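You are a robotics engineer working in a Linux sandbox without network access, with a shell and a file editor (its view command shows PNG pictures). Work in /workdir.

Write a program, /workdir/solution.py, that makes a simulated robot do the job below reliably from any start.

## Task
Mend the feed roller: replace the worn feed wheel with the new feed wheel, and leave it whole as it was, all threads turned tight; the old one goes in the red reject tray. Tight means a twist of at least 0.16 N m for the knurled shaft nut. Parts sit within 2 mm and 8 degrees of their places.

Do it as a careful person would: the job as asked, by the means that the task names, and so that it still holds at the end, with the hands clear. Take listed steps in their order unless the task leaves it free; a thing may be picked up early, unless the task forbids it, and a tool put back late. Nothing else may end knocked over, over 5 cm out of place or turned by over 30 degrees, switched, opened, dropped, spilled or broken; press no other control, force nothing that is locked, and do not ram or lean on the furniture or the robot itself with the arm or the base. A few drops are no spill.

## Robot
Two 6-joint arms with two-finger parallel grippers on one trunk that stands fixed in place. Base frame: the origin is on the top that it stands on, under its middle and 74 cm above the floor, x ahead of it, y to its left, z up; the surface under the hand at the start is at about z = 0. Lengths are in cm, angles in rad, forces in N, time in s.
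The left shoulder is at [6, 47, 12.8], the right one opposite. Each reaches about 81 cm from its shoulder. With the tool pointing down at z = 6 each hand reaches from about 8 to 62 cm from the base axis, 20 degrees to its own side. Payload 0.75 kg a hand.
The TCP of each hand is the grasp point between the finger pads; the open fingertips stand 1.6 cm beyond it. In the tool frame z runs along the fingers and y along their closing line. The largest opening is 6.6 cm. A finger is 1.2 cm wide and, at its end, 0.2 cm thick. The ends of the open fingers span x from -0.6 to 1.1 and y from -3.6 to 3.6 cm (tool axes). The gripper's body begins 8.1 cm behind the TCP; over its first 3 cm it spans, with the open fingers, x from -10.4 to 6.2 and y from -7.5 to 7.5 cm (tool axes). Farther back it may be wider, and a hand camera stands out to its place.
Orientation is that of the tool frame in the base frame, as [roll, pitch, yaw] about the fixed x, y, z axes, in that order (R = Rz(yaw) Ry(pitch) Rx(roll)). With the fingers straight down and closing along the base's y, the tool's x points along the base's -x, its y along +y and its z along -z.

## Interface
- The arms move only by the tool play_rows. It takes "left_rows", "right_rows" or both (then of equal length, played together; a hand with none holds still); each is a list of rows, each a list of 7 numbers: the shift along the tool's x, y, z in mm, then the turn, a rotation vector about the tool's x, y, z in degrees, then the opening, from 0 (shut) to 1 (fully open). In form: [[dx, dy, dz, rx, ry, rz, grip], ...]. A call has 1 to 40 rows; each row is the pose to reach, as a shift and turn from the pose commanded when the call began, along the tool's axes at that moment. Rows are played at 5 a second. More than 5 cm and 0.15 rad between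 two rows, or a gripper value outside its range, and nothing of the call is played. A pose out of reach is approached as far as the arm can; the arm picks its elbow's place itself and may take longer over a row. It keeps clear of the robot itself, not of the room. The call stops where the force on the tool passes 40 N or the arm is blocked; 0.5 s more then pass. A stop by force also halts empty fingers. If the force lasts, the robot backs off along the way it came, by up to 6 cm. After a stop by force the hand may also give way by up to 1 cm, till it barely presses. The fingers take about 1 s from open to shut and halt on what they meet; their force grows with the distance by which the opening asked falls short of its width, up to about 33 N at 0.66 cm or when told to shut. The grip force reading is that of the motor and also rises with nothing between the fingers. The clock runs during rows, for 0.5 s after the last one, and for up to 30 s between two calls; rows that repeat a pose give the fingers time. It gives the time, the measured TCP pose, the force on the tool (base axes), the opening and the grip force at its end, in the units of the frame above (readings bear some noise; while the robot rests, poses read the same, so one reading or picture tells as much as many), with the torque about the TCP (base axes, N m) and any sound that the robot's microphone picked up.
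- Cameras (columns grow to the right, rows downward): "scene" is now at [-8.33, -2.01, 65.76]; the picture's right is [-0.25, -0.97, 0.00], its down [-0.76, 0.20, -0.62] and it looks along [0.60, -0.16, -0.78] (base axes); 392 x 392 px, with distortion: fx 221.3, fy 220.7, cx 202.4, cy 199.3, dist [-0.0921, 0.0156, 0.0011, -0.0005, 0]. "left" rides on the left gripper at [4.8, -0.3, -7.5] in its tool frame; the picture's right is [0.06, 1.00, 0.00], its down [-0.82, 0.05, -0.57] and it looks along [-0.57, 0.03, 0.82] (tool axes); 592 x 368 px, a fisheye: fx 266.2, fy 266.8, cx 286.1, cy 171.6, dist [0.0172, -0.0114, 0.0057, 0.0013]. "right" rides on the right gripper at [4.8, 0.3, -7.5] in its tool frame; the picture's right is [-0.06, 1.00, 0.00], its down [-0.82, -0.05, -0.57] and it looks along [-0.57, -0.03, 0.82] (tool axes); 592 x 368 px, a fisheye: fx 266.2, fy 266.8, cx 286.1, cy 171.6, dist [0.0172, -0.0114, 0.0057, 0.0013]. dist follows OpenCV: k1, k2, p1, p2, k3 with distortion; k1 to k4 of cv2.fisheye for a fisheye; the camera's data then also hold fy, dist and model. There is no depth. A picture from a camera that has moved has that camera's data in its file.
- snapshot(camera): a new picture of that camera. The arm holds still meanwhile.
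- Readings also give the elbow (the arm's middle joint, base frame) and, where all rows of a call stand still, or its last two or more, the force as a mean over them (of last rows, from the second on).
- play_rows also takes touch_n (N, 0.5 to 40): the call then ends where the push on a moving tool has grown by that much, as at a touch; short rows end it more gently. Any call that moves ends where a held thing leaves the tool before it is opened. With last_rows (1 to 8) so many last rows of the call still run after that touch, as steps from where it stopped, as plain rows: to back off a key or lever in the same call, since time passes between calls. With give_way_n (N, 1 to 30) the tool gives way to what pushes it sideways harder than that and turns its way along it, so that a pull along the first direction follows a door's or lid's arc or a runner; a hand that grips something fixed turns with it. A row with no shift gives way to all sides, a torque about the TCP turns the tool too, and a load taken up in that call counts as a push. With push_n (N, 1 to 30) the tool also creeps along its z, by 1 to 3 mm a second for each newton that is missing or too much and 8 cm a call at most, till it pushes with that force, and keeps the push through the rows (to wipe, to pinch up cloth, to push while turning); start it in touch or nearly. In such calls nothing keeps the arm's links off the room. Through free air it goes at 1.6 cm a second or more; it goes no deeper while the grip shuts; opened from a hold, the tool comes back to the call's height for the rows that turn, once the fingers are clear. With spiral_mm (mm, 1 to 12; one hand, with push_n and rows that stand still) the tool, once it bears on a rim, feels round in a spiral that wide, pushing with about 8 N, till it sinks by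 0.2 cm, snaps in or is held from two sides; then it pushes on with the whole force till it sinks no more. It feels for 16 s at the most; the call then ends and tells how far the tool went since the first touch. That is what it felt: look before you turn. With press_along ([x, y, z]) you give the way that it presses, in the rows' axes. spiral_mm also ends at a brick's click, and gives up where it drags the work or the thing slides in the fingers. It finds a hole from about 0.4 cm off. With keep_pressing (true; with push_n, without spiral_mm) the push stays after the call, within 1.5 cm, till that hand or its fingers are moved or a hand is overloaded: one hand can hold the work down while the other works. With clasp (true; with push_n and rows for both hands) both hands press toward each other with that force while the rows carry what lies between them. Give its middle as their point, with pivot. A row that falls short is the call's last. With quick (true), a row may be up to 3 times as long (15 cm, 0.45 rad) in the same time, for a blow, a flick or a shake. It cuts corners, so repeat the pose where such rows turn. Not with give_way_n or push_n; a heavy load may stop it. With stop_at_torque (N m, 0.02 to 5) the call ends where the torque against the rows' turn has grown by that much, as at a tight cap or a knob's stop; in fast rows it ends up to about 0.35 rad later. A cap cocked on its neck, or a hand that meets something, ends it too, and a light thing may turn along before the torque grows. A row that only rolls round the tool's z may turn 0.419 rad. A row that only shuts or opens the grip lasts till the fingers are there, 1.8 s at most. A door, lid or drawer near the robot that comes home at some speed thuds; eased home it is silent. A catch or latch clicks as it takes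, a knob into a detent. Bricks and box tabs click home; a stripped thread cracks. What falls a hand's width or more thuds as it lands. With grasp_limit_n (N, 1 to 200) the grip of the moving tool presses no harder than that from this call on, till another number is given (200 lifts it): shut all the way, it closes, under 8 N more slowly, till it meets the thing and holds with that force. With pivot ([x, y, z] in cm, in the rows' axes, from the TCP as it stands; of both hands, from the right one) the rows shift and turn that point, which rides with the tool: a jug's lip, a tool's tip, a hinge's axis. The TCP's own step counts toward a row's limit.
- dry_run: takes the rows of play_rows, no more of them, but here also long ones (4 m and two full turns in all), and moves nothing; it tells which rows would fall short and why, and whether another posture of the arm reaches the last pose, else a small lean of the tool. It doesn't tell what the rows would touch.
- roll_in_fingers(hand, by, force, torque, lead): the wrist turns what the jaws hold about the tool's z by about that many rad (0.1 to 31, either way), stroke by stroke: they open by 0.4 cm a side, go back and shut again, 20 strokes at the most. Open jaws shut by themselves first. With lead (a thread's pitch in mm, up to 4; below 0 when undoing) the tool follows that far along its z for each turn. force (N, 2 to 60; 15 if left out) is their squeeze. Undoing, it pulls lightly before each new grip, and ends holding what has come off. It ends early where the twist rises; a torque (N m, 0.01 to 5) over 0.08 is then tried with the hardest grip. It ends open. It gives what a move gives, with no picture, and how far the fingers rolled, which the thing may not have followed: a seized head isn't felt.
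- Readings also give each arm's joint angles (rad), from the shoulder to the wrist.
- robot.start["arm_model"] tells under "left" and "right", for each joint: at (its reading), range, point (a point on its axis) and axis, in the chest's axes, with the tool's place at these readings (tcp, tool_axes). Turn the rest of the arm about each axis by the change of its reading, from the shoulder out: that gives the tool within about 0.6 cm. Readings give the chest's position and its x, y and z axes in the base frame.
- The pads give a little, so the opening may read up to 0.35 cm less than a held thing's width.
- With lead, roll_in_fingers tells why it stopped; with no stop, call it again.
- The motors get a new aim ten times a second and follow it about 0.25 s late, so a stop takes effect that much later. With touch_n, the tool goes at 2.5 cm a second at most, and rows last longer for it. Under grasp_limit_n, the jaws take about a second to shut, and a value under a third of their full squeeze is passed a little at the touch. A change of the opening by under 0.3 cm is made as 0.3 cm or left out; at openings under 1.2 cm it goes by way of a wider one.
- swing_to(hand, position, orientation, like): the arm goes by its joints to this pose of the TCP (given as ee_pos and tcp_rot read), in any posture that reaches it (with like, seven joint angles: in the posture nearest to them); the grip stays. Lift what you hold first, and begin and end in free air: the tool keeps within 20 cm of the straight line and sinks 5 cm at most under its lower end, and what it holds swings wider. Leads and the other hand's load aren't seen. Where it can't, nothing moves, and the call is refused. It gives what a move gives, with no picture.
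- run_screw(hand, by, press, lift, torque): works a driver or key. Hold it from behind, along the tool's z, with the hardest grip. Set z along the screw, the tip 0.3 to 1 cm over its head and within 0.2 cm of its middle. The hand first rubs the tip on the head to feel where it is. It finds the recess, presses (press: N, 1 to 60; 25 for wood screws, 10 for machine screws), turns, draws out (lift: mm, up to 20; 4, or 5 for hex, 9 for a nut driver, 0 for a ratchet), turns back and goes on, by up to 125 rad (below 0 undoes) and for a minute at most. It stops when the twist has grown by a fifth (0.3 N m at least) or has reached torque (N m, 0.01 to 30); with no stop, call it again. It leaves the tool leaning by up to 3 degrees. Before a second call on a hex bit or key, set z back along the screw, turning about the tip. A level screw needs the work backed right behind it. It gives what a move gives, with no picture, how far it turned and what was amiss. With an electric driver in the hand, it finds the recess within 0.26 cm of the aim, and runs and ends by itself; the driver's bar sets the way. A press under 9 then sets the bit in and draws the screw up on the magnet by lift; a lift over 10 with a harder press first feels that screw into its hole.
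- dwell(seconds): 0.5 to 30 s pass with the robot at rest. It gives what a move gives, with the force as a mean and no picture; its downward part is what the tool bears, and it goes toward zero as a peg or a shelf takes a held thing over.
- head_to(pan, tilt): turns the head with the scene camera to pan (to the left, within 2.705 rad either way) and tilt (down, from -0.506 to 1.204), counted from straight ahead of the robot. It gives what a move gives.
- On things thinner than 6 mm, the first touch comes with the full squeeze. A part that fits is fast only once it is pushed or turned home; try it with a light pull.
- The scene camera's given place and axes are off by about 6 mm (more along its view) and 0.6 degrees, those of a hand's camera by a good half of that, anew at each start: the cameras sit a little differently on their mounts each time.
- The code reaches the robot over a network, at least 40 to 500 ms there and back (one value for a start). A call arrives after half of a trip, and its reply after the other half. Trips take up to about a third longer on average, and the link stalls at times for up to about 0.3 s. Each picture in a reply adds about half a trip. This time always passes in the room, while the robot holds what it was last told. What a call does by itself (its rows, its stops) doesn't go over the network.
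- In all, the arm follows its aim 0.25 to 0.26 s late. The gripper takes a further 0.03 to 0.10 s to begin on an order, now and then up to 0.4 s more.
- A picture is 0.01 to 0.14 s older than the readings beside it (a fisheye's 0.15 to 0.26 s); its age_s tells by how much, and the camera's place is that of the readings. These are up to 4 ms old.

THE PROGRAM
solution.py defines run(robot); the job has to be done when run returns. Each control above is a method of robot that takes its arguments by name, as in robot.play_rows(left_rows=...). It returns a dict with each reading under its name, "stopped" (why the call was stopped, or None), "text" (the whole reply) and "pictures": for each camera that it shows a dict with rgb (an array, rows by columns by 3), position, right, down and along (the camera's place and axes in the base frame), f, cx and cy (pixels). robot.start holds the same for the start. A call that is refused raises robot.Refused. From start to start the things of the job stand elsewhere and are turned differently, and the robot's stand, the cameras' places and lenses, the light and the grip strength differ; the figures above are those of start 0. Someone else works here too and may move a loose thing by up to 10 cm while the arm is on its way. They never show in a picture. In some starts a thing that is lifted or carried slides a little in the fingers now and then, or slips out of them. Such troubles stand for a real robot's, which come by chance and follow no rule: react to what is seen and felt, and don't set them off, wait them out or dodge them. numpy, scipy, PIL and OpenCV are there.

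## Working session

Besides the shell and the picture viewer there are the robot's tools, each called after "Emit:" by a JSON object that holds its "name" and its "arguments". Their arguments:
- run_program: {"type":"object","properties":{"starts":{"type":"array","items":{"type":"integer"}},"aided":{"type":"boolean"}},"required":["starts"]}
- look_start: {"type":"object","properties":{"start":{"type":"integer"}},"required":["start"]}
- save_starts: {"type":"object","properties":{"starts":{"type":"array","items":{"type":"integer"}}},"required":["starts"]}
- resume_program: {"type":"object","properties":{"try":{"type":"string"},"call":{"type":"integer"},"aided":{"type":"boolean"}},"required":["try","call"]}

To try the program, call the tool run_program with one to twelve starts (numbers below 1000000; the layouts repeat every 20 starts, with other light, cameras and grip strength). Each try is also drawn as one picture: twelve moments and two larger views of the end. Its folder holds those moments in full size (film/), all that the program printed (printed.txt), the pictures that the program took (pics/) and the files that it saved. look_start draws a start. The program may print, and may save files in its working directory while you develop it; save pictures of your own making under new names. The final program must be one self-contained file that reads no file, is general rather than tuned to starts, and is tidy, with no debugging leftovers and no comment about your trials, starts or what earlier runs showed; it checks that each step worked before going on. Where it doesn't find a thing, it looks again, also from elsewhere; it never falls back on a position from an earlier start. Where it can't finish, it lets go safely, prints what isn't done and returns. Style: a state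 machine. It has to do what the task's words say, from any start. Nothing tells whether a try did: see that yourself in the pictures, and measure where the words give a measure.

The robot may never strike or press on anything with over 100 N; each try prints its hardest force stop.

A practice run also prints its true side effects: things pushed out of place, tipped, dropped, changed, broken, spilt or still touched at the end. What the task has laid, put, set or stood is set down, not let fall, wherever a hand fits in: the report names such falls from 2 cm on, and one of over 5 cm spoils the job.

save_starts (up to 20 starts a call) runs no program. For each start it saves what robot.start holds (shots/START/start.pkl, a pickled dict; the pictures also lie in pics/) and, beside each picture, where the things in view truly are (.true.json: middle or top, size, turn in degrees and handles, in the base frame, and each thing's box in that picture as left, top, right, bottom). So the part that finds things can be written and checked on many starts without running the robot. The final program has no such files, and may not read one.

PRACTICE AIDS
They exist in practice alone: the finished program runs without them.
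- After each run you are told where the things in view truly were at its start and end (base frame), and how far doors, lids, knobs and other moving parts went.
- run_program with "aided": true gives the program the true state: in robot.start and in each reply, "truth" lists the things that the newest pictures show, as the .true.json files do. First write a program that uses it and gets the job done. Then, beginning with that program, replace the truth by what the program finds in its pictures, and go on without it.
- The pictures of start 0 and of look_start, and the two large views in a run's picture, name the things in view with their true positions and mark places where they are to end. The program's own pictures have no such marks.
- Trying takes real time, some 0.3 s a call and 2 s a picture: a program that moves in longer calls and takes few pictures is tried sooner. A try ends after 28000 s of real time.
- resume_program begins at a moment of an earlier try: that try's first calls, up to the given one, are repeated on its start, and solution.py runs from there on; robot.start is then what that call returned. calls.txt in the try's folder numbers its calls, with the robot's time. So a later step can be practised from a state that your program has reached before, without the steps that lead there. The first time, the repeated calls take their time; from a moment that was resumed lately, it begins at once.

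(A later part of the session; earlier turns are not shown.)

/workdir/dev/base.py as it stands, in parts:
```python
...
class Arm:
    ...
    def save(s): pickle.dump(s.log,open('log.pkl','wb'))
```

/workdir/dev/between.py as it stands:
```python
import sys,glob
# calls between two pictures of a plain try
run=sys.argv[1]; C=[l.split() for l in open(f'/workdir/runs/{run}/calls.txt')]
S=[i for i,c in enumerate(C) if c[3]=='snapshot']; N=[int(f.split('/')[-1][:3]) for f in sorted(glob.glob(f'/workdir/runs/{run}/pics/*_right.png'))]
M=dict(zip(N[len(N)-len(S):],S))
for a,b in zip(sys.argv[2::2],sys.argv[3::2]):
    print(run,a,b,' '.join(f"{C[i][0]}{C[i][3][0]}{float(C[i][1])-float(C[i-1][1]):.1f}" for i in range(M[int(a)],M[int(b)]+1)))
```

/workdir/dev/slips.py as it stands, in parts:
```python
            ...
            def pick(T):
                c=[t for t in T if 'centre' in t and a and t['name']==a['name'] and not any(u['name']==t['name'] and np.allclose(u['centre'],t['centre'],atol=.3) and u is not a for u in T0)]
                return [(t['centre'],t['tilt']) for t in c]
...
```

View /tmp/strip_1338.png

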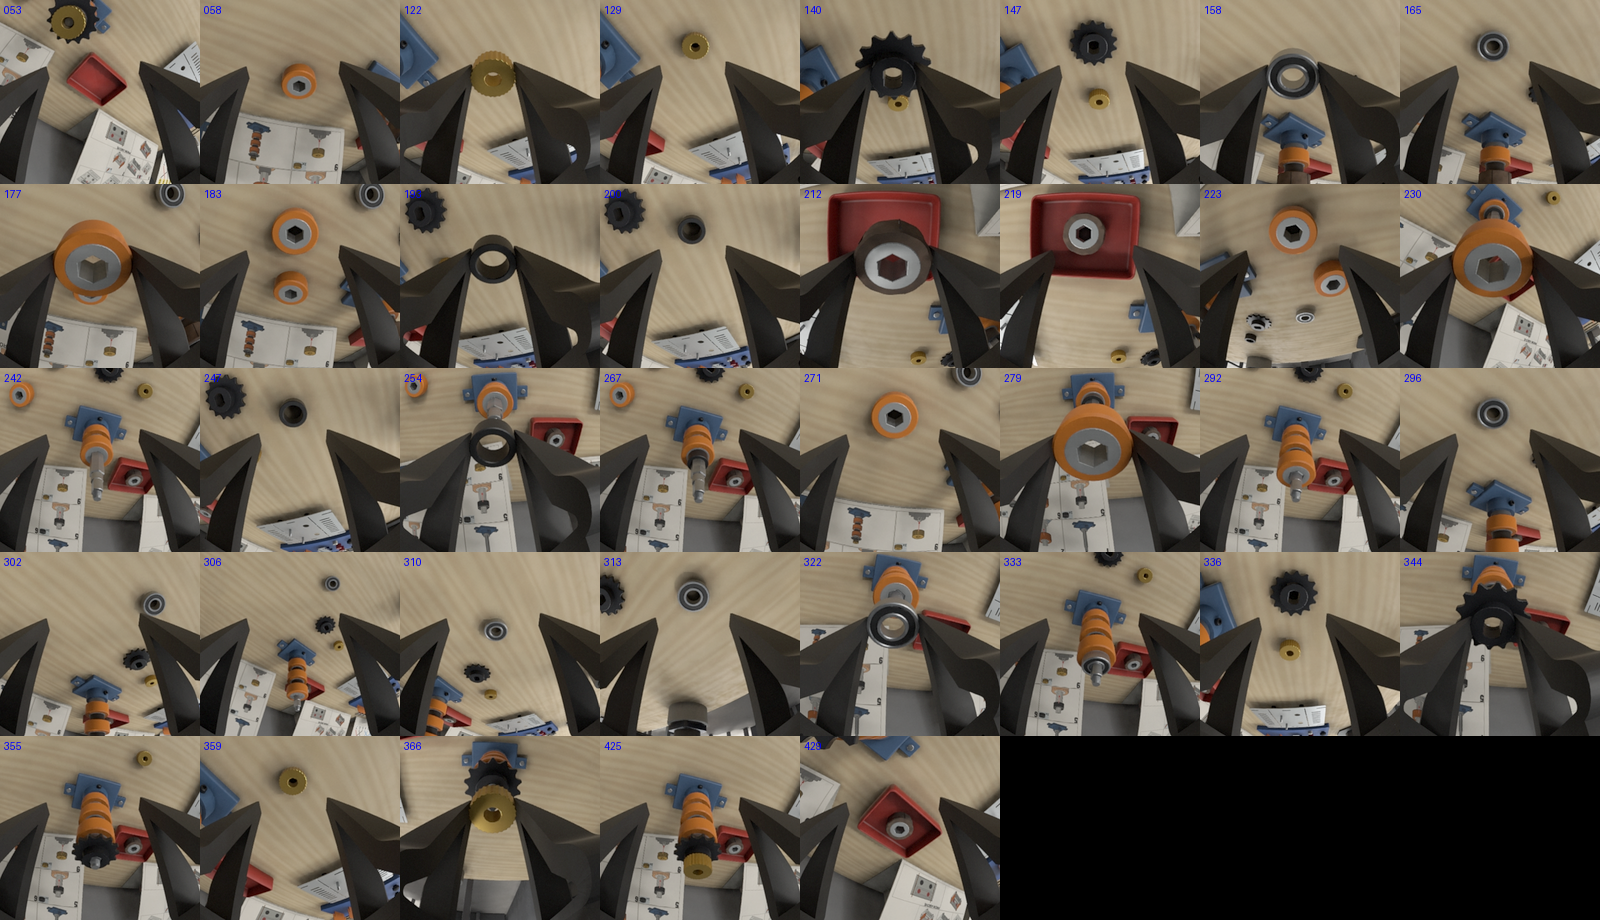

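View /tmp/strip_1333.png

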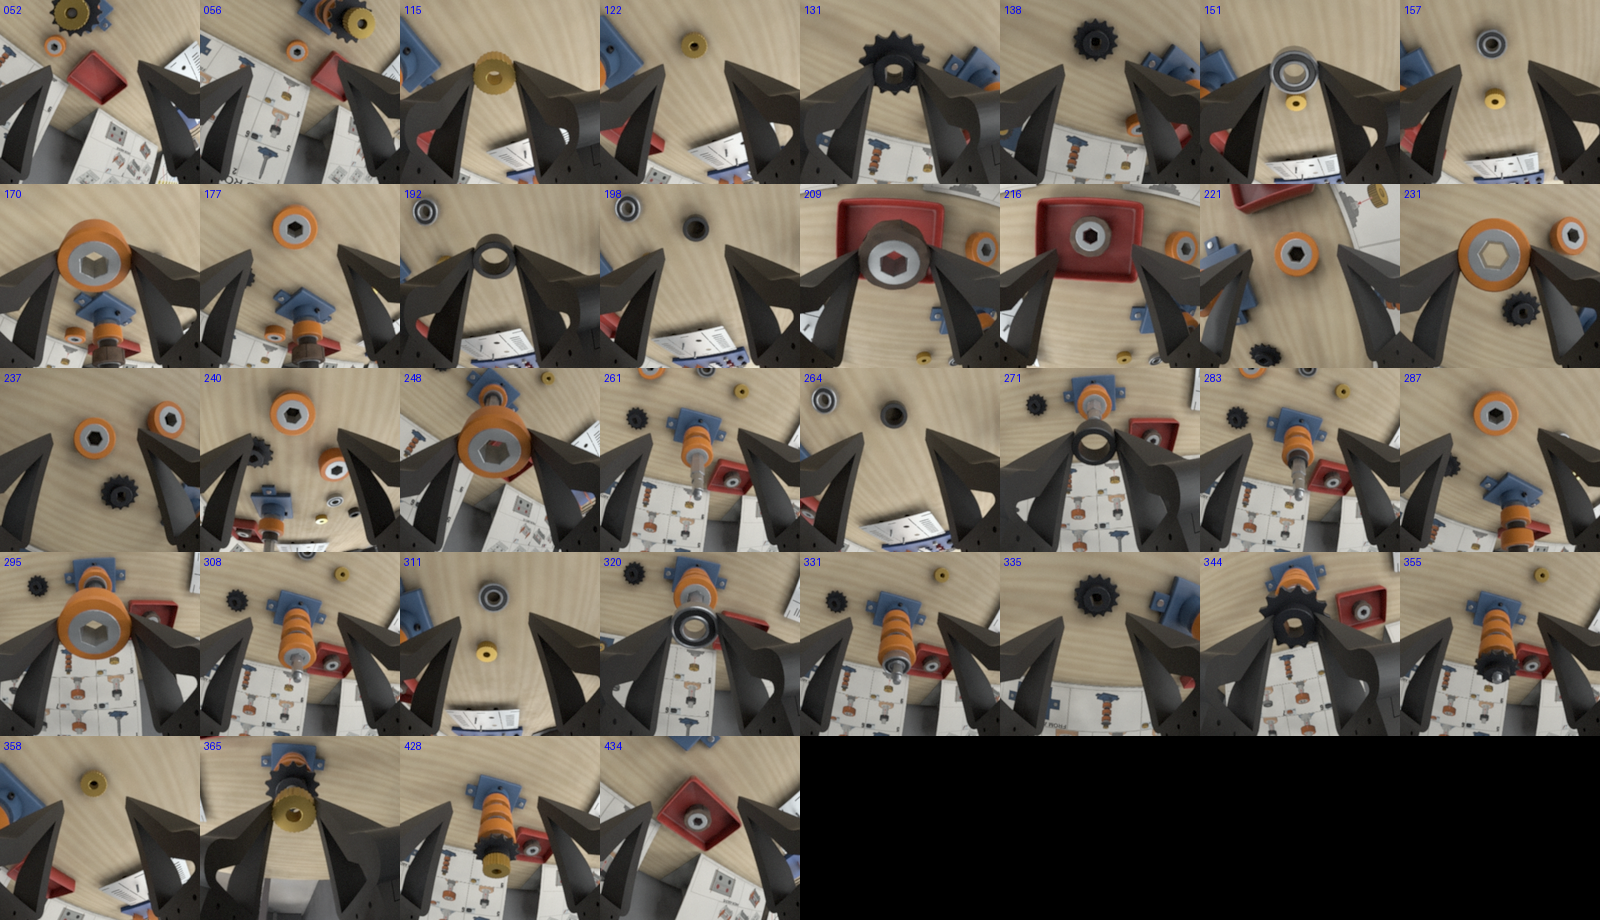

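```bash
cd /workdir; cat > /tmp/pick.py <<'EOF'
import sys, glob, os
from PIL import Image, ImageDraw
rows = [a.split(':') for a in sys.argv[1:]]
W, H, n = 200, 184, 8
sheet = Image.new('RGB', (W*n, H*len(rows)))
for k, (run, first) in enumerate(rows):
    pics = sorted(glob.glob(f'runs/{run}/pics/*_right.png'), key=lambda p: int(os.path.basename(p).split('_')[0]))
    pics = [p for p in pics if int(os.path.basename(p).split('_')[0]) >= int(first)][:n]
    for i, p in enumerate(pics):
        im = Image.open(p).convert('RGB').crop((96, 0, 496, 368)).resize((W, H), Image.LANCZOS)
        im = im.point(lambda v: int(255*(v/255)**0.75))
        ImageDraw.Draw(im).text((4, 4), run[-4:]+' '+os.path.basename(p)[:3], fill=(0, 0, 255))
        sheet.paste(im, (W*i, H*k))
sheet.save('/tmp/pick.png')
EOF
python /tmp/pick.py 055_start1331:186 055_start1334:233 055_start1335:191 055_start1337:201 055_start1339:185
```

```text
(no output)
```

View /tmp/pick.png

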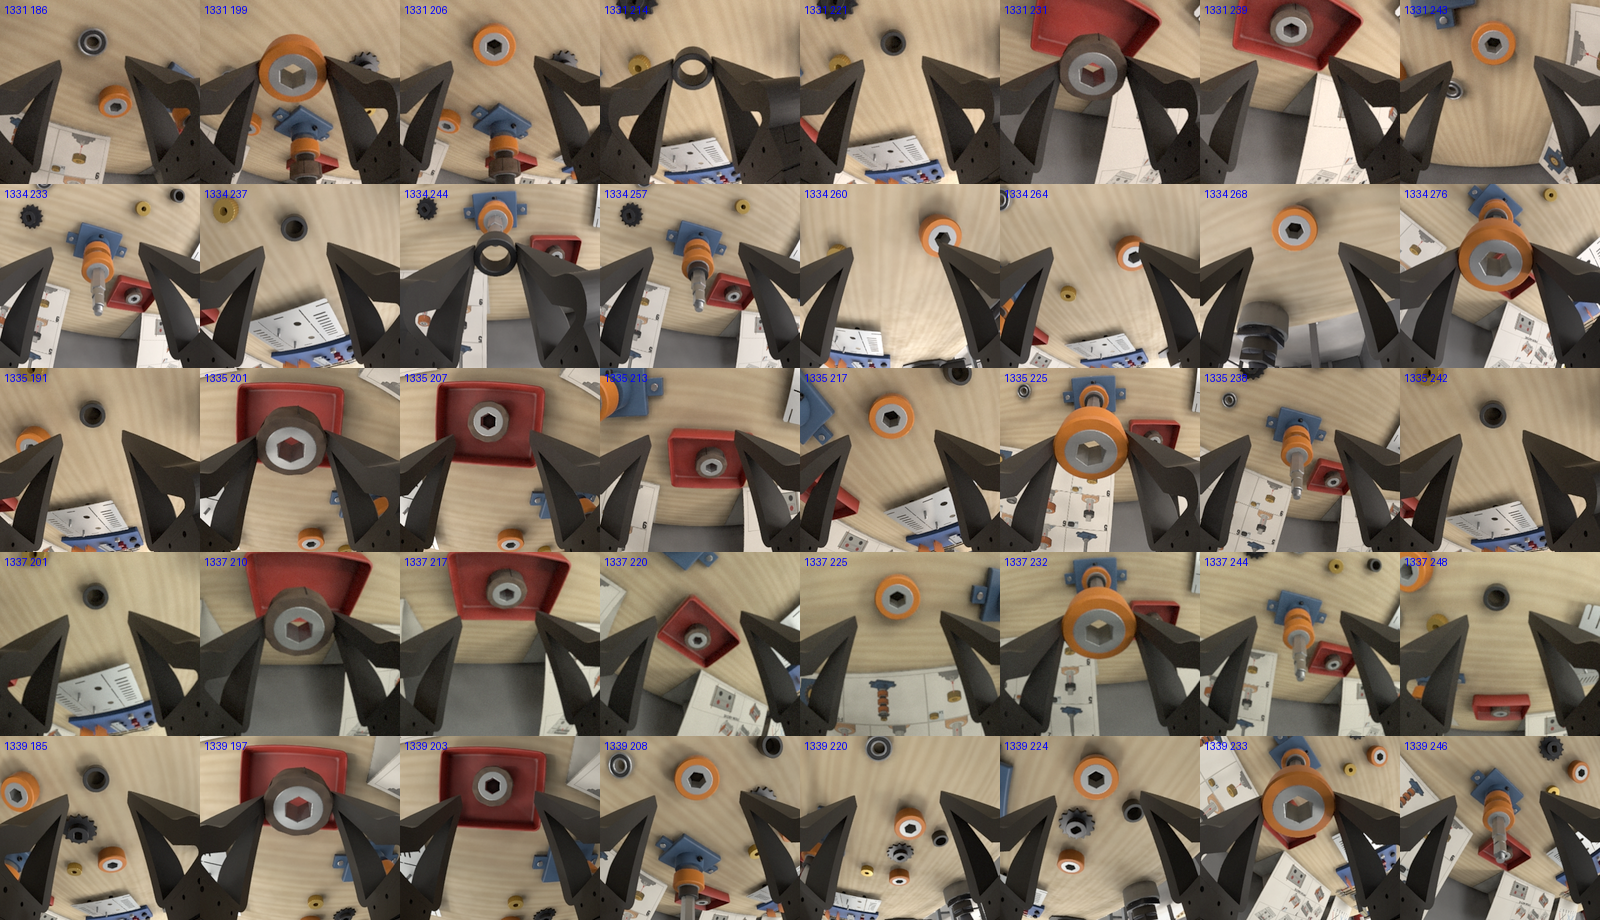

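```bash
cd /workdir; python dev/between.py 055_start1339 208 224; python dev/between.py 055_start1338 296 313;  python dev/between.py 055_start1331 346 377 59 140; python dev/between.py 055_start1330 217 239; python /tmp/pick.py 055_start1331:243 055_start1331:337 055_start1330:202 055_start1336:338; rm -rf __pycache__ dev/__pycache__
```

```text
055_start1339 208 224 173s0.0 174p3.4 175p1.0 176p1.0 177p1.4 178p1.3 179p2.2 180p1.0 181s0.8 182p4.3 183d1.1 184s0.1 185p4.1 186d1.1 187d1.2 188s0.0
055_start1338 296 313 253s0.4 254p3.8 255p1.9 256p4.7 257d1.4 258d1.3 259s0.4 260p3.1 261d1.3 262s0.4 263p3.7 264d1.4 265d1.5 266s0.4 267p6.4 268d1.5 269s0.3
055_start1331 346 377 301s0.5 302p6.9 303d1.5 304d1.5 305s0.5 306p3.9 307p1.6 308p1.7 309p3.9 310d1.6 311s0.5 312p2.7 313p1.7 314p1.9 315p1.8 316p1.5 317p2.1 318p3.0 319d1.5 320d1.5 321s0.4 322p4.9 323d1.5 324s0.6 325p3.9 326p1.8 327p1.6 328p7.1 329d1.6 330s0.5
055_start1331 59 140 46s0.4 47p9.1 48p2.0 49p1.7 50p4.3 51p1.6 52p3.5 53p1.1 54p1.4 55p1.7 56p4.4 57p1.6 58p3.6 59p1.4 60p1.9 61p4.4 62p1.8 63p3.6 64p1.2 65p1.8 66p4.4 67p1.6 68p3.6 69p1.1 70p1.5 71p1.3 72p1.9 73p4.5 74p1.7 75p3.5 76p1.2 77p1.8 78p4.4 79p1.8 80p1.4 81p1.5 82p3.7 83p1.2 84p1.6 85p4.3 86p1.9 87p1.7 88p1.6 89p1.7 90p3.6 91p1.3 92p1.8 93p1.4 94p1.5 95p1.4 96s1.2 97p5.8 98p2.0 99p1.3 100p1.8 101p3.6 102p1.6 103p1.2 104p1.1 105p1.8 106p4.4 107p1.9 108p1.6 109p1.2 110p7.3 111d1.5 112s0.4
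055_start1330 217 239 183s0.1 184p3.0 185p2.8 186p1.3 187p1.6 188d1.1 189s0.1 190p7.5 191d1.1 192d1.1 193s0.1 194p3.4 195p1.0 196p1.1 197p1.0 198p1.4 199p1.4 200p6.7 201d1.1 202d1.1 203s0.2
```

View /tmp/pick.png

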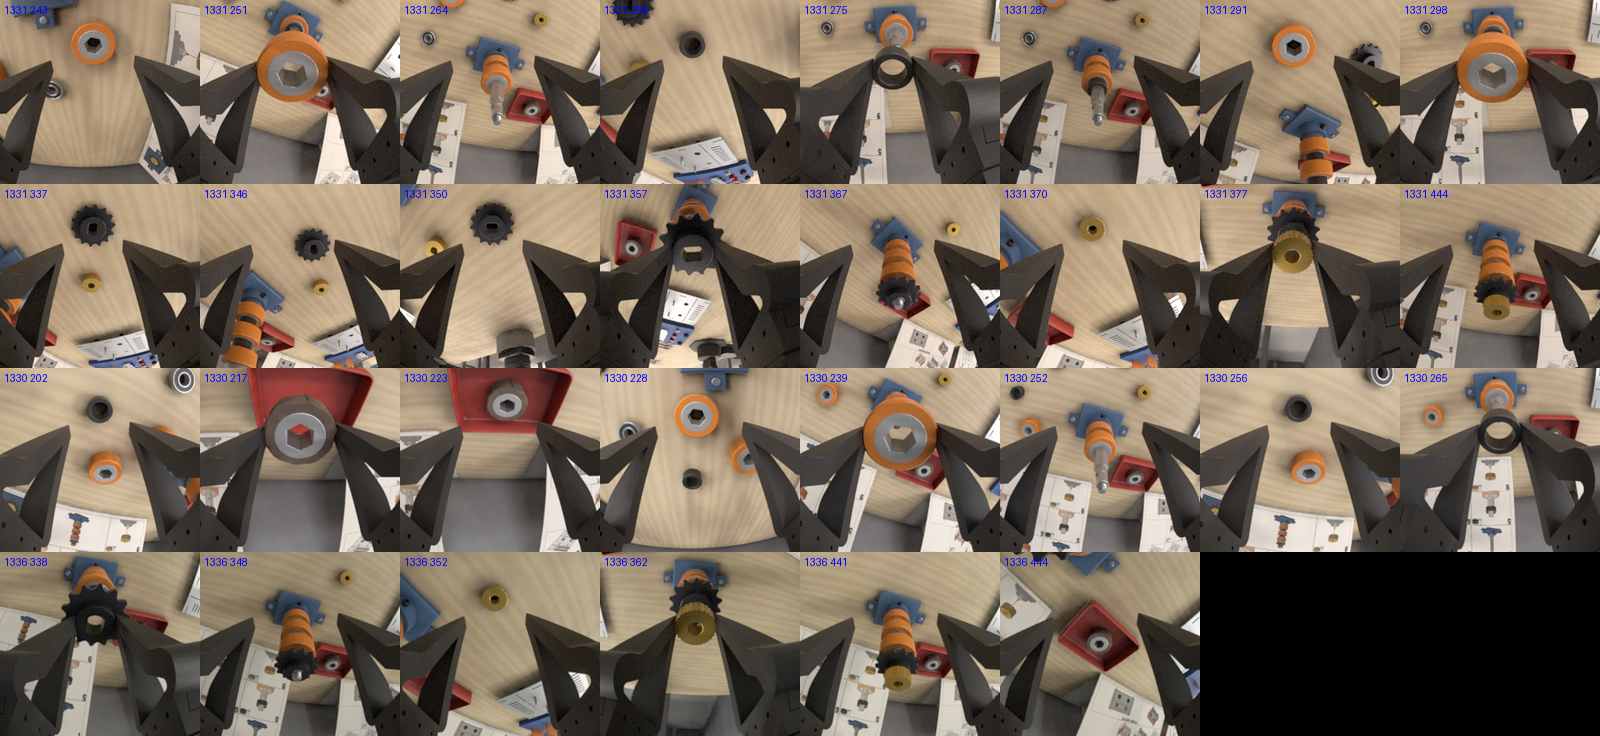

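Emit:
{"name": "run_program", "arguments": {"starts": [1340,1341,1342,1343,1344,1345,1346,1347,1348,1349]}}

```text
start 1340: the program ran to its end; ended at 747 s after 388 calls; force stops 0; side effects: none; picture: runs/056_start1340/film.png
truly, at the start (base frame, cm): feed wheel middle [39.6, -14.5, 5.6], turned -90.0 degrees; wheel spacer middle [39.6, -14.5, 7.6], turned -90.0 degrees; feed wheel middle [31.3, -21.6, 1.2], turned 110.0 degrees; wheel spacer middle [39.6, -14.5, 11.6], turned -90.0 degrees; feed wheel middle [39.6, -14.5, 13.6], turned -90.0 degrees; ball bearing middle [39.6, -14.5, 15.4], turned -90.0 degrees; chain sprocket middle [39.6, -14.5, 16.8], turned -90.0 degrees; knurled shaft nut middle [39.6, -14.5, 18.3], turned -90.0 degrees; worn feed wheel middle [39.6, -14.5, 9.6], turned -90.0 degrees; red reject tray top [50.6, -0.5, 0.4], turned -90.0 degrees; rail thumb nut middle [28.6, 41.5, 2.7], turned -90.0 degrees; terminal rail middle [34.1, 39.0, 3.1], turned -90.0 degrees; rail thumb nut middle [28.6, 36.5, 2.7], turned -90.0 degrees; housing end plate middle [40.6, 39.0, 3.4], turned -90.0 degrees; cable grommet middle [23.9, 34.0, 2.7], turned -90.0 degrees; housing parts board middle [35.1, 39.0, 1.3], turned -90.0 degrees
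truly, at the end (base frame, cm): feed wheel middle [39.6, -14.5, 5.6], turned -90.0 degrees; wheel spacer middle [39.6, -14.5, 7.6], turned -90.0 degrees; feed wheel middle [39.6, -14.5, 9.6], turned -30.0 degrees; wheel spacer middle [39.6, -14.5, 11.6], turned -90.0 degrees; feed wheel middle [39.6, -14.5, 13.6], turned -91.0 degrees; ball bearing middle [39.6, -14.5, 15.4], turned -90.0 degrees; chain sprocket middle [39.6, -14.5, 16.8], turned -90.0 degrees; knurled shaft nut middle [39.6, -14.5, 18.3], turned 72.0 degrees; worn feed wheel middle [50.9, -0.7, 1.6], turned -90.0 degrees; red reject tray top [50.6, -0.5, 0.4], turned -90.0 degrees; rail thumb nut middle [28.6, 41.5, 2.7], turned -90.0 degrees; terminal rail middle [34.1, 39.0, 3.1], turned -90.0 degrees; rail thumb nut middle [28.6, 36.5, 2.7], turned -90.0 degrees; housing end plate middle [40.6, 39.0, 3.4], turned -90.0 degrees; cable grommet middle [23.9, 34.0, 2.7], turned -90.0 degrees; housing parts board middle [35.1, 39.0, 1.3], turned -90.0 degrees
truly, parts that move: housing front flange turns from 0 (shut) to 110 (open) degrees: -0 at the start, -0 to -0 on the way, -0 at the end; housing rear flange turns from 0 (shut) to 110 (open) degrees: -0 at the start, -0 to -0 on the way, -0 at the end
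The roller is mended.

start 1341: the program ran to its end; ended at 702 s after 356 calls; force stops 0; side effects: none; picture: runs/056_start1341/film.png
truly, at the start (base frame, cm): feed wheel middle [39.6, -14.5, 5.6], turned -90.0 degrees; wheel spacer middle [39.6, -14.5, 7.6], turned -90.0 degrees; feed wheel middle [29.0, -17.7, 1.2], turned 5.0 degrees; wheel spacer middle [39.6, -14.5, 11.6], turned -90.0 degrees; feed wheel middle [39.6, -14.5, 13.6], turned -90.0 degrees; chain sprocket middle [39.6, -14.5, 16.8], turned -90.0 degrees; knurled shaft nut middle [39.6, -14.5, 18.3], turned -90.0 degrees; worn feed wheel middle [39.6, -14.5, 9.6], turned -90.0 degrees; red reject tray top [50.6, -0.5, 0.4], turned -90.0 degrees; rail thumb nut middle [28.6, 41.5, 2.7], turned -90.0 degrees; terminal rail middle [34.1, 39.0, 3.1], turned -90.0 degrees; rail thumb nut middle [28.6, 36.5, 2.7], turned -90.0 degrees; housing end plate middle [40.6, 39.0, 3.4], turned -90.0 degrees; cable grommet middle [23.9, 34.0, 2.7], turned -90.0 degrees; housing parts board middle [35.1, 39.0, 1.3], turned -90.0 degrees; housing end plate middle [46.1, 39.0, 3.4], turned -90.0 degrees
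truly, at the end (base frame, cm): feed wheel middle [39.6, -14.5, 5.6], turned -90.0 degrees; wheel spacer middle [39.6, -14.5, 7.6], turned -90.0 degrees; feed wheel middle [39.6, -14.5, 9.6], turned -151.0 degrees; wheel spacer middle [39.6, -14.5, 11.6], turned -90.0 degrees; feed wheel middle [39.6, -14.5, 13.6], turned -90.0 degrees; chain sprocket middle [39.6, -14.5, 16.8], turned -90.0 degrees; knurled shaft nut middle [39.6, -14.5, 18.3], turned 74.0 degrees; worn feed wheel middle [50.8, -0.7, 1.6], turned -88.0 degrees; red reject tray top [50.6, -0.4, 0.4], turned -90.0 degrees; rail thumb nut middle [28.6, 41.5, 2.7], turned -90.0 degrees; terminal rail middle [34.1, 39.0, 3.1], turned -90.0 degrees; rail thumb nut middle [28.6, 36.5, 2.7], turned -90.0 degrees; housing end plate middle [40.6, 39.0, 3.4], turned -90.0 degrees; cable grommet middle [23.9, 34.0, 2.7], turned -90.0 degrees; housing parts board middle [35.1, 39.0, 1.3], turned -90.0 degrees; housing end plate middle [46.1, 39.0, 3.4], turned -90.0 degrees
truly, parts that move: housing front flange turns from 0 (shut) to 110 (open) degrees: -0 at the start, -0 to -0 on the way, -0 at the end; housing rear flange turns from 0 (shut) to 110 (open) degrees: -0 at the start, -0 to -0 on the way, -0 at the end
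The roller is mended.

start 1342: the program ran to its end; ended at 887 s after 474 calls; force stops 0; side effects: none; picture: runs/056_start1342/film.png
truly, at the start (base frame, cm): feed wheel middle [34.6, -19.5, 5.6], turned -90.0 degrees; wheel spacer middle [34.6, -19.5, 7.6], turned -90.0 degrees; feed wheel middle [33.3, -31.4, 1.2], turned -47.0 degrees; wheel spacer middle [34.6, -19.5, 11.6], turned -90.0 degrees; feed wheel middle [34.6, -19.5, 13.6], turned -90.0 degrees; ball bearing middle [34.6, -19.5, 15.4], turned -90.0 degrees; chain sprocket middle [34.6, -19.5, 16.8], turned -90.0 degrees; knurled shaft nut middle [34.6, -19.5, 18.3], turned -90.0 degrees; worn feed wheel middle [34.6, -19.5, 9.6], turned -90.0 degrees; red reject tray top [45.6, -5.5, 0.4], turned -90.0 degrees; housing end plate middle [35.6, 34.0, 3.4], turned -90.0 degrees; rail thumb nut middle [23.6, 36.5, 2.7], turned -90.0 degrees; terminal rail middle [29.1, 34.0, 3.1], turned -90.0 degrees; housing end plate middle [41.1, 34.0, 3.4], turned -90.0 degrees; rail thumb nut middle [23.6, 31.5, 2.7], turned -90.0 degrees; housing parts board middle [30.1, 34.0, 1.3], turned -90.0 degrees
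truly, at the end (base frame, cm): feed wheel middle [34.6, -19.5, 5.6], turned -90.0 degrees; wheel spacer middle [34.6, -19.5, 7.6], turned -90.0 degrees; feed wheel middle [34.6, -19.5, 9.6], turned 30.0 degrees; wheel spacer middle [34.6, -19.5, 11.6], turned -79.0 degrees; feed wheel middle [34.6, -19.5, 13.6], turned -92.0 degrees; ball bearing middle [34.6, -19.5, 15.4], turned -90.0 degrees; chain sprocket middle [34.6, -19.5, 16.8], turned -90.0 degrees; knurled shaft nut middle [34.6, -19.5, 18.3], turned 30.0 degrees; worn feed wheel middle [45.6, -5.8, 1.6], turned -107.0 degrees; red reject tray top [45.6, -5.5, 0.4], turned -90.0 degrees; housing end plate middle [35.6, 34.0, 3.4], turned -90.0 degrees; rail thumb nut middle [23.6, 36.5, 2.7], turned -90.0 degrees; terminal rail middle [29.1, 34.0, 3.1], turned -90.0 degrees; housing end plate middle [41.1, 34.0, 3.4], turned -90.0 degrees; rail thumb nut middle [23.6, 31.5, 2.7], turned -90.0 degrees; housing parts board middle [30.1, 34.0, 1.3], turned -90.0 degrees
truly, parts that move: housing rear flange turns from 0 (shut) to 110 (open) degrees: -0 at the start, -0 to -0 on the way, -0 at the end; housing front flange turns from 0 (shut) to 110 (open) degrees: -0 at the start, -0 to -0 on the way, -0 at the end
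The roller is mended.

start 1343: the program ran to its end; ended at 693 s after 353 calls; force stops 0; side effects: none; picture: runs/056_start1343/film.png
truly, at the start (base frame, cm): feed wheel middle [39.6, -14.5, 5.6], turned -90.0 degrees; wheel spacer middle [39.6, -14.5, 7.6], turned -90.0 degrees; feed wheel middle [49.0, -21.0, 1.2], turned 57.0 degrees; wheel spacer middle [39.6, -14.5, 11.6], turned -90.0 degrees; feed wheel middle [39.6, -14.5, 13.6], turned -90.0 degrees; ball bearing middle [39.6, -14.5, 15.4], turned -90.0 degrees; chain sprocket middle [39.6, -14.5, 16.8], turned -90.0 degrees; knurled shaft nut middle [39.6, -14.5, 18.3], turned -90.0 degrees; worn feed wheel middle [39.6, -14.5, 9.6], turned -90.0 degrees; red reject tray top [50.6, -0.5, 0.4], turned -90.0 degrees; rail thumb nut middle [28.6, 41.5, 2.7], turned -90.0 degrees; terminal rail middle [34.1, 39.0, 3.1], turned -90.0 degrees; rail thumb nut middle [28.6, 36.5, 2.7], turned -90.0 degrees; housing end plate middle [40.6, 39.0, 3.4], turned -90.0 degrees; housing parts board middle [35.1, 39.0, 1.3], turned -90.0 degrees; cable grommet middle [23.9, 34.0, 2.7], turned -90.0 degrees
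truly, at the end (base frame, cm): feed wheel middle [39.6, -14.5, 5.6], turned -90.0 degrees; wheel spacer middle [39.6, -14.5, 7.6], turned -90.0 degrees; feed wheel middle [39.6, -14.5, 9.6], turned -32.0 degrees; wheel spacer middle [39.6, -14.5, 11.6], turned -94.0 degrees; feed wheel middle [39.6, -14.5, 13.6], turned -90.0 degrees; ball bearing middle [39.6, -14.5, 15.4], turned -90.0 degrees; chain sprocket middle [39.6, -14.5, 16.8], turned -90.0 degrees; knurled shaft nut middle [39.6, -14.5, 18.3], turned 60.0 degrees; worn feed wheel middle [50.7, -0.8, 1.6], turned -90.0 degrees; red reject tray top [50.6, -0.5, 0.4], turned -90.0 degrees; rail thumb nut middle [28.6, 41.5, 2.7], turned -90.0 degrees; terminal rail middle [34.1, 39.0, 3.1], turned -90.0 degrees; rail thumb nut middle [28.6, 36.5, 2.7], turned -90.0 degrees; housing end plate middle [40.6, 39.0, 3.4], turned -90.0 degrees; housing parts board middle [35.1, 39.0, 1.3], turned -90.0 degrees; cable grommet middle [23.9, 34.0, 2.7], turned -90.0 degrees
truly, parts that move: housing front flange turns from 0 (shut) to 110 (open) degrees: -0 at the start, -0 to -0 on the way, -0 at the end; housing rear flange turns from 0 (shut) to 110 (open) degrees: -0 at the start, -0 to -0 on the way, -0 at the end
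The roller is mended.

start 1344: the program ran to its end; ended at 658 s after 362 calls; force stops 0; side effects: none; picture: runs/056_start1344/film.png
truly, at the start (base frame, cm): feed wheel middle [39.6, -14.5, 5.6], turned -90.0 degrees; wheel spacer middle [39.6, -14.5, 7.6], turned -90.0 degrees; feed wheel middle [48.7, -19.9, 1.2], turned -42.0 degrees; wheel spacer middle [39.6, -14.5, 11.6], turned -90.0 degrees; feed wheel middle [39.6, -14.5, 13.6], turned -90.0 degrees; ball bearing middle [39.6, -14.5, 15.4], turned -90.0 degrees; chain sprocket middle [39.6, -14.5, 16.8], turned -90.0 degrees; knurled shaft nut middle [39.6, -14.5, 18.3], turned -90.0 degrees; worn feed wheel middle [39.6, -14.5, 9.6], turned -90.0 degrees; red reject tray top [50.6, -0.5, 0.4], turned -90.0 degrees; rail thumb nut middle [28.6, 41.5, 2.7], turned -90.0 degrees; terminal rail middle [34.1, 39.0, 3.1], turned -90.0 degrees; rail thumb nut middle [28.6, 36.5, 2.7], turned -90.0 degrees; housing end plate middle [40.6, 39.0, 3.4], turned -90.0 degrees; cable grommet middle [23.9, 34.0, 2.7], turned -90.0 degrees; housing parts board middle [35.1, 39.0, 1.3], turned -90.0 degrees
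truly, at the end (base frame, cm): feed wheel middle [39.6, -14.5, 5.6], turned -90.0 degrees; wheel spacer middle [39.6, -14.5, 7.6], turned -90.0 degrees; feed wheel middle [39.6, -14.5, 9.6], turned 88.0 degrees; wheel spacer middle [39.6, -14.5, 11.6], turned -79.0 degrees; feed wheel middle [39.6, -14.5, 13.6], turned -91.0 degrees; ball bearing middle [39.6, -14.5, 15.4], turned -98.0 degrees; chain sprocket middle [39.6, -14.5, 16.8], turned -90.0 degrees; knurled shaft nut middle [39.6, -14.5, 18.3], turned 77.0 degrees; worn feed wheel middle [51.0, -0.7, 1.6], turned -95.0 degrees; red reject tray top [50.6, -0.5, 0.4], turned -90.0 degrees; rail thumb nut middle [28.6, 41.5, 2.7], turned -90.0 degrees; terminal rail middle [34.1, 39.0, 3.1], turned -90.0 degrees; rail thumb nut middle [28.6, 36.5, 2.7], turned -90.0 degrees; housing end plate middle [40.6, 39.0, 3.4], turned -90.0 degrees; cable grommet middle [23.9, 34.0, 2.7], turned -90.0 degrees; housing parts board middle [35.1, 39.0, 1.3], turned -90.0 degrees
truly, parts that move: housing front flange turns from 0 (shut) to 110 (open) degrees: -0 at the start, -0 to -0 on the way, -0 at the end; housing rear flange turns from 0 (shut) to 110 (open) degrees: -0 at the start, -0 to -0 on the way, -0 at the end
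The roller is mended.

start 1345: the program ran to its end; ended at 671 s after 357 calls; force stops 0; side effects: none; picture: runs/056_start1345/film.png
truly, at the start (base frame, cm): feed wheel middle [39.6, -14.5, 5.6], turned -90.0 degrees; wheel spacer middle [39.6, -14.5, 7.6], turned -90.0 degrees; feed wheel middle [28.1, -10.8, 1.2], turned 155.0 degrees; wheel spacer middle [39.6, -14.5, 11.6], turned -90.0 degrees; feed wheel middle [39.6, -14.5, 13.6], turned -90.0 degrees; chain sprocket middle [39.6, -14.5, 16.8], turned -90.0 degrees; knurled shaft nut middle [39.6, -14.5, 18.3], turned -90.0 degrees; worn feed wheel middle [39.6, -14.5, 9.6], turned -90.0 degrees; red reject tray top [50.6, -0.5, 0.4], turned -90.0 degrees; rail thumb nut middle [28.6, 41.5, 2.7], turned -90.0 degrees; terminal rail middle [34.1, 39.0, 3.1], turned -90.0 degrees; housing end plate middle [40.6, 39.0, 3.4], turned -90.0 degrees; rail thumb nut middle [28.6, 36.5, 2.7], turned -90.0 degrees; housing parts board middle [35.1, 39.0, 1.3], turned -90.0 degrees; cable grommet middle [23.9, 34.0, 2.7], turned -90.0 degrees; housing end plate middle [46.1, 39.0, 3.4], turned -90.0 degrees
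truly, at the end (base frame, cm): feed wheel middle [39.6, -14.5, 5.6], turned -90.0 degrees; wheel spacer middle [39.6, -14.5, 7.6], turned -90.0 degrees; feed wheel middle [39.6, -14.5, 9.6], turned 29.0 degrees; wheel spacer middle [39.6, -14.5, 11.6], turned -90.0 degrees; feed wheel middle [39.6, -14.5, 13.6], turned -91.0 degrees; chain sprocket middle [39.6, -14.5, 16.8], turned -90.0 degrees; knurled shaft nut middle [39.6, -14.5, 18.3], turned 73.0 degrees; worn feed wheel middle [50.9, -0.7, 1.6], turned -89.0 degrees; red reject tray top [50.7, -0.5, 0.4], turned -90.0 degrees; rail thumb nut middle [28.6, 41.5, 2.7], turned -90.0 degrees; terminal rail middle [34.1, 39.0, 3.1], turned -90.0 degrees; rail thumb nut middle [28.6, 36.5, 2.7], turned -90.0 degrees; housing end plate middle [40.6, 39.0, 3.4], turned -90.0 degrees; cable grommet middle [23.9, 34.0, 2.7], turned -90.0 degrees; housing parts board middle [35.1, 39.0, 1.3], turned -90.0 degrees; housing end plate middle [46.1, 39.0, 3.4], turned -90.0 degrees
truly, parts that move: housing front flange turns from 0 (shut) to 110 (open) degrees: -0 at the start, -0 to -0 on the way, -0 at the end; housing rear flange turns from 0 (shut) to 110 (open) degrees: -0 at the start, -0 to -0 on the way, -0 at the end
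The roller is mended.

start 1346: the program ran to its end; ended at 669 s after 366 calls; force stops 0; side effects: none; picture: runs/056_start1346/film.png
truly, at the start (base frame, cm): feed wheel middle [39.6, -14.5, 5.6], turned -90.0 degrees; wheel spacer middle [39.6, -14.5, 7.6], turned -90.0 degrees; feed wheel middle [34.6, -3.1, 1.2], turned 138.0 degrees; wheel spacer middle [39.6, -14.5, 11.6], turned -90.0 degrees; feed wheel middle [39.6, -14.5, 13.6], turned -90.0 degrees; chain sprocket middle [39.6, -14.5, 16.8], turned -90.0 degrees; knurled shaft nut middle [39.6, -14.5, 18.3], turned -90.0 degrees; worn feed wheel middle [39.6, -14.5, 9.6], turned -90.0 degrees; red reject tray top [42.2, -29.9, 0.4], turned -166.0 degrees; rail thumb nut middle [28.6, 41.5, 2.7], turned -90.0 degrees; terminal rail middle [34.1, 39.0, 3.1], turned -90.0 degrees; housing end plate middle [40.6, 39.0, 3.4], turned -90.0 degrees; rail thumb nut middle [28.6, 36.5, 2.7], turned -90.0 degrees; housing parts board middle [35.1, 39.0, 1.3], turned -90.0 degrees; cable grommet middle [23.9, 34.0, 2.7], turned -90.0 degrees; housing end plate middle [46.1, 39.0, 3.4], turned -90.0 degrees
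truly, at the end (base frame, cm): feed wheel middle [39.6, -14.5, 5.6], turned -90.0 degrees; wheel spacer middle [39.6, -14.5, 7.6], turned -90.0 degrees; feed wheel middle [39.6, -14.5, 9.6], turned 149.0 degrees; wheel spacer middle [39.6, -14.4, 11.6], turned -90.0 degrees; feed wheel middle [39.6, -14.5, 13.6], turned -91.0 degrees; chain sprocket middle [39.6, -14.5, 16.8], turned -90.0 degrees; knurled shaft nut middle [39.6, -14.5, 18.3], turned 63.0 degrees; worn feed wheel middle [42.2, -30.0, 1.6], turned -8.0 degrees; red reject tray top [42.2, -29.9, 0.4], turned -166.0 degrees; rail thumb nut middle [28.6, 41.5, 2.7], turned -90.0 degrees; terminal rail middle [34.1, 39.0, 3.1], turned -90.0 degrees; housing end plate middle [40.6, 39.0, 3.4], turned -90.0 degrees; rail thumb nut middle [28.6, 36.5, 2.7], turned -90.0 degrees; housing parts board middle [35.1, 39.0, 1.3], turned -90.0 degrees; cable grommet middle [23.9, 34.0, 2.7], turned -90.0 degrees; housing end plate middle [46.1, 39.0, 3.4], turned -90.0 degrees
truly, parts that move: housing front flange turns from 0 (shut) to 110 (open) degrees: -0 at the start, -0 to -0 on the way, -0 at the end; housing rear flange turns from 0 (shut) to 110 (open) degrees: -0 at the start, -0 to -0 on the way, -0 at the end
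The roller is mended.

start 1347: the program ran to its end; ended at 761 s after 396 calls; force stops 0; side effects: none; picture: runs/056_start1347/film.png
truly, at the start (base frame, cm): feed wheel middle [39.6, -14.5, 5.6], turned -90.0 degrees; wheel spacer middle [39.6, -14.5, 7.6], turned -90.0 degrees; feed wheel middle [25.4, -8.9, 1.2], turned -48.0 degrees; wheel spacer middle [39.6, -14.5, 11.6], turned -90.0 degrees; feed wheel middle [39.6, -14.5, 13.6], turned -90.0 degrees; ball bearing middle [39.6, -14.5, 15.4], turned -90.0 degrees; chain sprocket middle [39.6, -14.5, 16.8], turned -90.0 degrees; knurled shaft nut middle [39.6, -14.5, 18.3], turned -90.0 degrees; worn feed wheel middle [39.6, -14.5, 9.6], turned -90.0 degrees; rail thumb nut middle [28.6, 41.5, 2.7], turned -90.0 degrees; terminal rail middle [34.1, 39.0, 3.1], turned -90.0 degrees; rail thumb nut middle [28.6, 36.5, 2.7], turned -90.0 degrees; housing end plate middle [40.6, 39.0, 3.4], turned -90.0 degrees; cable grommet middle [23.9, 34.0, 2.7], turned -90.0 degrees; housing parts board middle [35.1, 39.0, 1.3], turned -90.0 degrees; housing end plate middle [46.1, 39.0, 3.4], turned -90.0 degrees
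truly, at the end (base frame, cm): feed wheel middle [39.6, -14.5, 5.6], turned -90.0 degrees; wheel spacer middle [39.6, -14.5, 7.6], turned -90.0 degrees; feed wheel middle [39.6, -14.5, 9.6], turned -90.0 degrees; wheel spacer middle [39.7, -14.5, 11.6], turned -90.0 degrees; feed wheel middle [39.6, -14.5, 13.6], turned -90.0 degrees; ball bearing middle [39.6, -14.5, 15.4], turned -92.0 degrees; chain sprocket middle [39.6, -14.5, 16.8], turned -90.0 degrees; knurled shaft nut middle [39.6, -14.5, 18.3], turned -75.0 degrees; worn feed wheel middle [51.2, -0.4, 1.6], turned 100.0 degrees; rail thumb nut middle [28.6, 41.5, 2.7], turned -90.0 degrees; terminal rail middle [34.1, 39.0, 3.1], turned -90.0 degrees; rail thumb nut middle [28.6, 36.5, 2.7], turned -90.0 degrees; housing end plate middle [40.6, 39.0, 3.4], turned -90.0 degrees; cable grommet middle [23.9, 34.0, 2.7], turned -90.0 degrees; housing parts board middle [35.1, 39.0, 1.3], turned -90.0 degrees; housing end plate middle [46.1, 39.0, 3.4], turned -90.0 degrees
truly, parts that move: housing front flange turns from 0 (shut) to 110 (open) degrees: -0 at the start, -0 to -0 on the way, -0 at the end; housing rear flange turns from 0 (shut) to 110 (open) degrees: -0 at the start, -0 to -0 on the way, -0 at the end
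The roller is mended.

start 1348: the program ran to its end; ended at 645 s after 354 calls; force stops 0; side effects: none; picture: runs/056_start1348/film.png
truly, at the start (base frame, cm): feed wheel middle [39.6, -14.5, 5.6], turned -90.0 degrees; wheel spacer middle [39.6, -14.5, 7.6], turned -90.0 degrees; feed wheel middle [43.1, -3.5, 1.2], turned 111.0 degrees; wheel spacer middle [39.6, -14.5, 11.6], turned -90.0 degrees; feed wheel middle [39.6, -14.5, 13.6], turned -90.0 degrees; ball bearing middle [39.6, -14.5, 15.4], turned -90.0 degrees; chain sprocket middle [39.6, -14.5, 16.8], turned -90.0 degrees; knurled shaft nut middle [39.6, -14.5, 18.3], turned -90.0 degrees; worn feed wheel middle [39.6, -14.5, 9.6], turned -90.0 degrees; red reject tray top [44.9, -28.3, 0.4], turned -63.0 degrees; rail thumb nut middle [28.6, 41.5, 2.7], turned -90.0 degrees; terminal rail middle [34.1, 39.0, 3.1], turned -90.0 degrees; rail thumb nut middle [28.6, 36.5, 2.7], turned -90.0 degrees; housing end plate middle [40.6, 39.0, 3.4], turned -90.0 degrees; cable grommet middle [23.9, 34.0, 2.7], turned -90.0 degrees; housing parts board middle [35.1, 39.0, 1.3], turned -90.0 degrees
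truly, at the end (base frame, cm): feed wheel middle [39.6, -14.5, 5.6], turned -90.0 degrees; wheel spacer middle [39.6, -14.5, 7.6], turned -90.0 degrees; feed wheel middle [39.6, -14.5, 9.6], turned 91.0 degrees; wheel spacer middle [39.6, -14.5, 11.6], turned -90.0 degrees; feed wheel middle [39.6, -14.5, 13.6], turned -90.0 degrees; ball bearing middle [39.6, -14.5, 15.4], turned -90.0 degrees; chain sprocket middle [39.6, -14.5, 16.8], turned -90.0 degrees; knurled shaft nut middle [39.6, -14.5, 18.3], turned 71.0 degrees; worn feed wheel middle [45.1, -28.3, 1.6], turned 132.0 degrees; red reject tray top [44.9, -28.3, 0.4], turned -63.0 degrees; rail thumb nut middle [28.6, 41.5, 2.7], turned -90.0 degrees; terminal rail middle [34.1, 39.0, 3.1], turned -90.0 degrees; rail thumb nut middle [28.6, 36.5, 2.7], turned -90.0 degrees; housing end plate middle [40.6, 39.0, 3.4], turned -90.0 degrees; cable grommet middle [23.9, 34.0, 2.7], turned -90.0 degrees; housing parts board middle [35.1, 39.0, 1.3], turned -90.0 degrees
truly, parts that move: housing rear flange turns from 0 (shut) to 110 (open) degrees: -0 at the start, -0 to -0 on the way, -0 at the end; housing front flange turns from 0 (shut) to 110 (open) degrees: -0 at the start, -0 to -0 on the way, -0 at the end
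The roller is mended.

start 1349: the program ran to its end; ended at 706 s after 400 calls; force stops 0; side effects: none; picture: runs/056_start1349/film.png
truly, at the start (base frame, cm): feed wheel middle [34.6, -19.5, 5.6], turned -90.0 degrees; feed wheel middle [17.1, -36.1, 1.2], turned -115.0 degrees; feed wheel middle [34.6, -19.5, 13.6], turned -90.0 degrees; chain sprocket middle [34.6, -19.5, 16.8], turned -90.0 degrees; knurled shaft nut middle [34.6, -19.5, 18.3], turned -90.0 degrees; worn feed wheel middle [34.6, -19.5, 9.6], turned -90.0 degrees; red reject tray top [45.6, -5.5, 0.4], turned -90.0 degrees; housing end plate middle [35.6, 34.0, 3.4], turned -90.0 degrees; rail thumb nut middle [23.6, 36.5, 2.7], turned -90.0 degrees; terminal rail middle [29.1, 34.0, 3.1], turned -90.0 degrees; housing end plate middle [41.1, 34.0, 3.4], turned -90.0 degrees; feed roller leaflet middle [52.9, -38.1, 13.3], turned -95.0 degrees; rail thumb nut middle [23.6, 31.5, 2.7], turned -90.0 degrees; housing parts board middle [30.1, 34.0, 1.3], turned -90.0 degrees; cable grommet middle [18.9, 29.0, 2.7], turned -90.0 degrees; rail spacer middle [23.6, 26.5, 2.4], turned -90.0 degrees
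truly, at the end (base frame, cm): feed wheel middle [34.6, -19.5, 5.6], turned -90.0 degrees; feed wheel middle [34.6, -19.5, 9.6], turned -150.0 degrees; feed wheel middle [34.6, -19.5, 13.6], turned -89.0 degrees; chain sprocket middle [34.6, -19.5, 16.8], turned -91.0 degrees; knurled shaft nut middle [34.6, -19.5, 18.3], turned 78.0 degrees; worn feed wheel middle [45.5, -5.6, 1.6], turned 52.0 degrees; red reject tray top [45.6, -5.5, 0.4], turned -90.0 degrees; housing end plate middle [35.6, 34.0, 3.4], turned -90.0 degrees; rail thumb nut middle [23.6, 36.5, 2.7], turned -90.0 degrees; terminal rail middle [29.1, 34.0, 3.1], turned -90.0 degrees; housing end plate middle [41.1, 34.0, 3.4], turned -90.0 degrees; feed roller leaflet middle [52.9, -38.1, 13.3], turned -95.0 degrees; rail thumb nut middle [23.6, 31.5, 2.7], turned -90.0 degrees; housing parts board middle [30.1, 34.0, 1.3], turned -90.0 degrees; cable grommet middle [18.9, 29.0, 2.7], turned -90.0 degrees; rail spacer middle [23.6, 26.5, 2.4], turned -90.0 degrees
truly, parts that move: housing rear flange turns from 0 (shut) to 110 (open) degrees: -0 at the start, -0 to -0 on the way, -0 at the end; housing front flange turns from 0 (shut) to 110 (open) degrees: -0 at the start, -0 to -0 on the way, -0 at the end
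The roller is mended.
```

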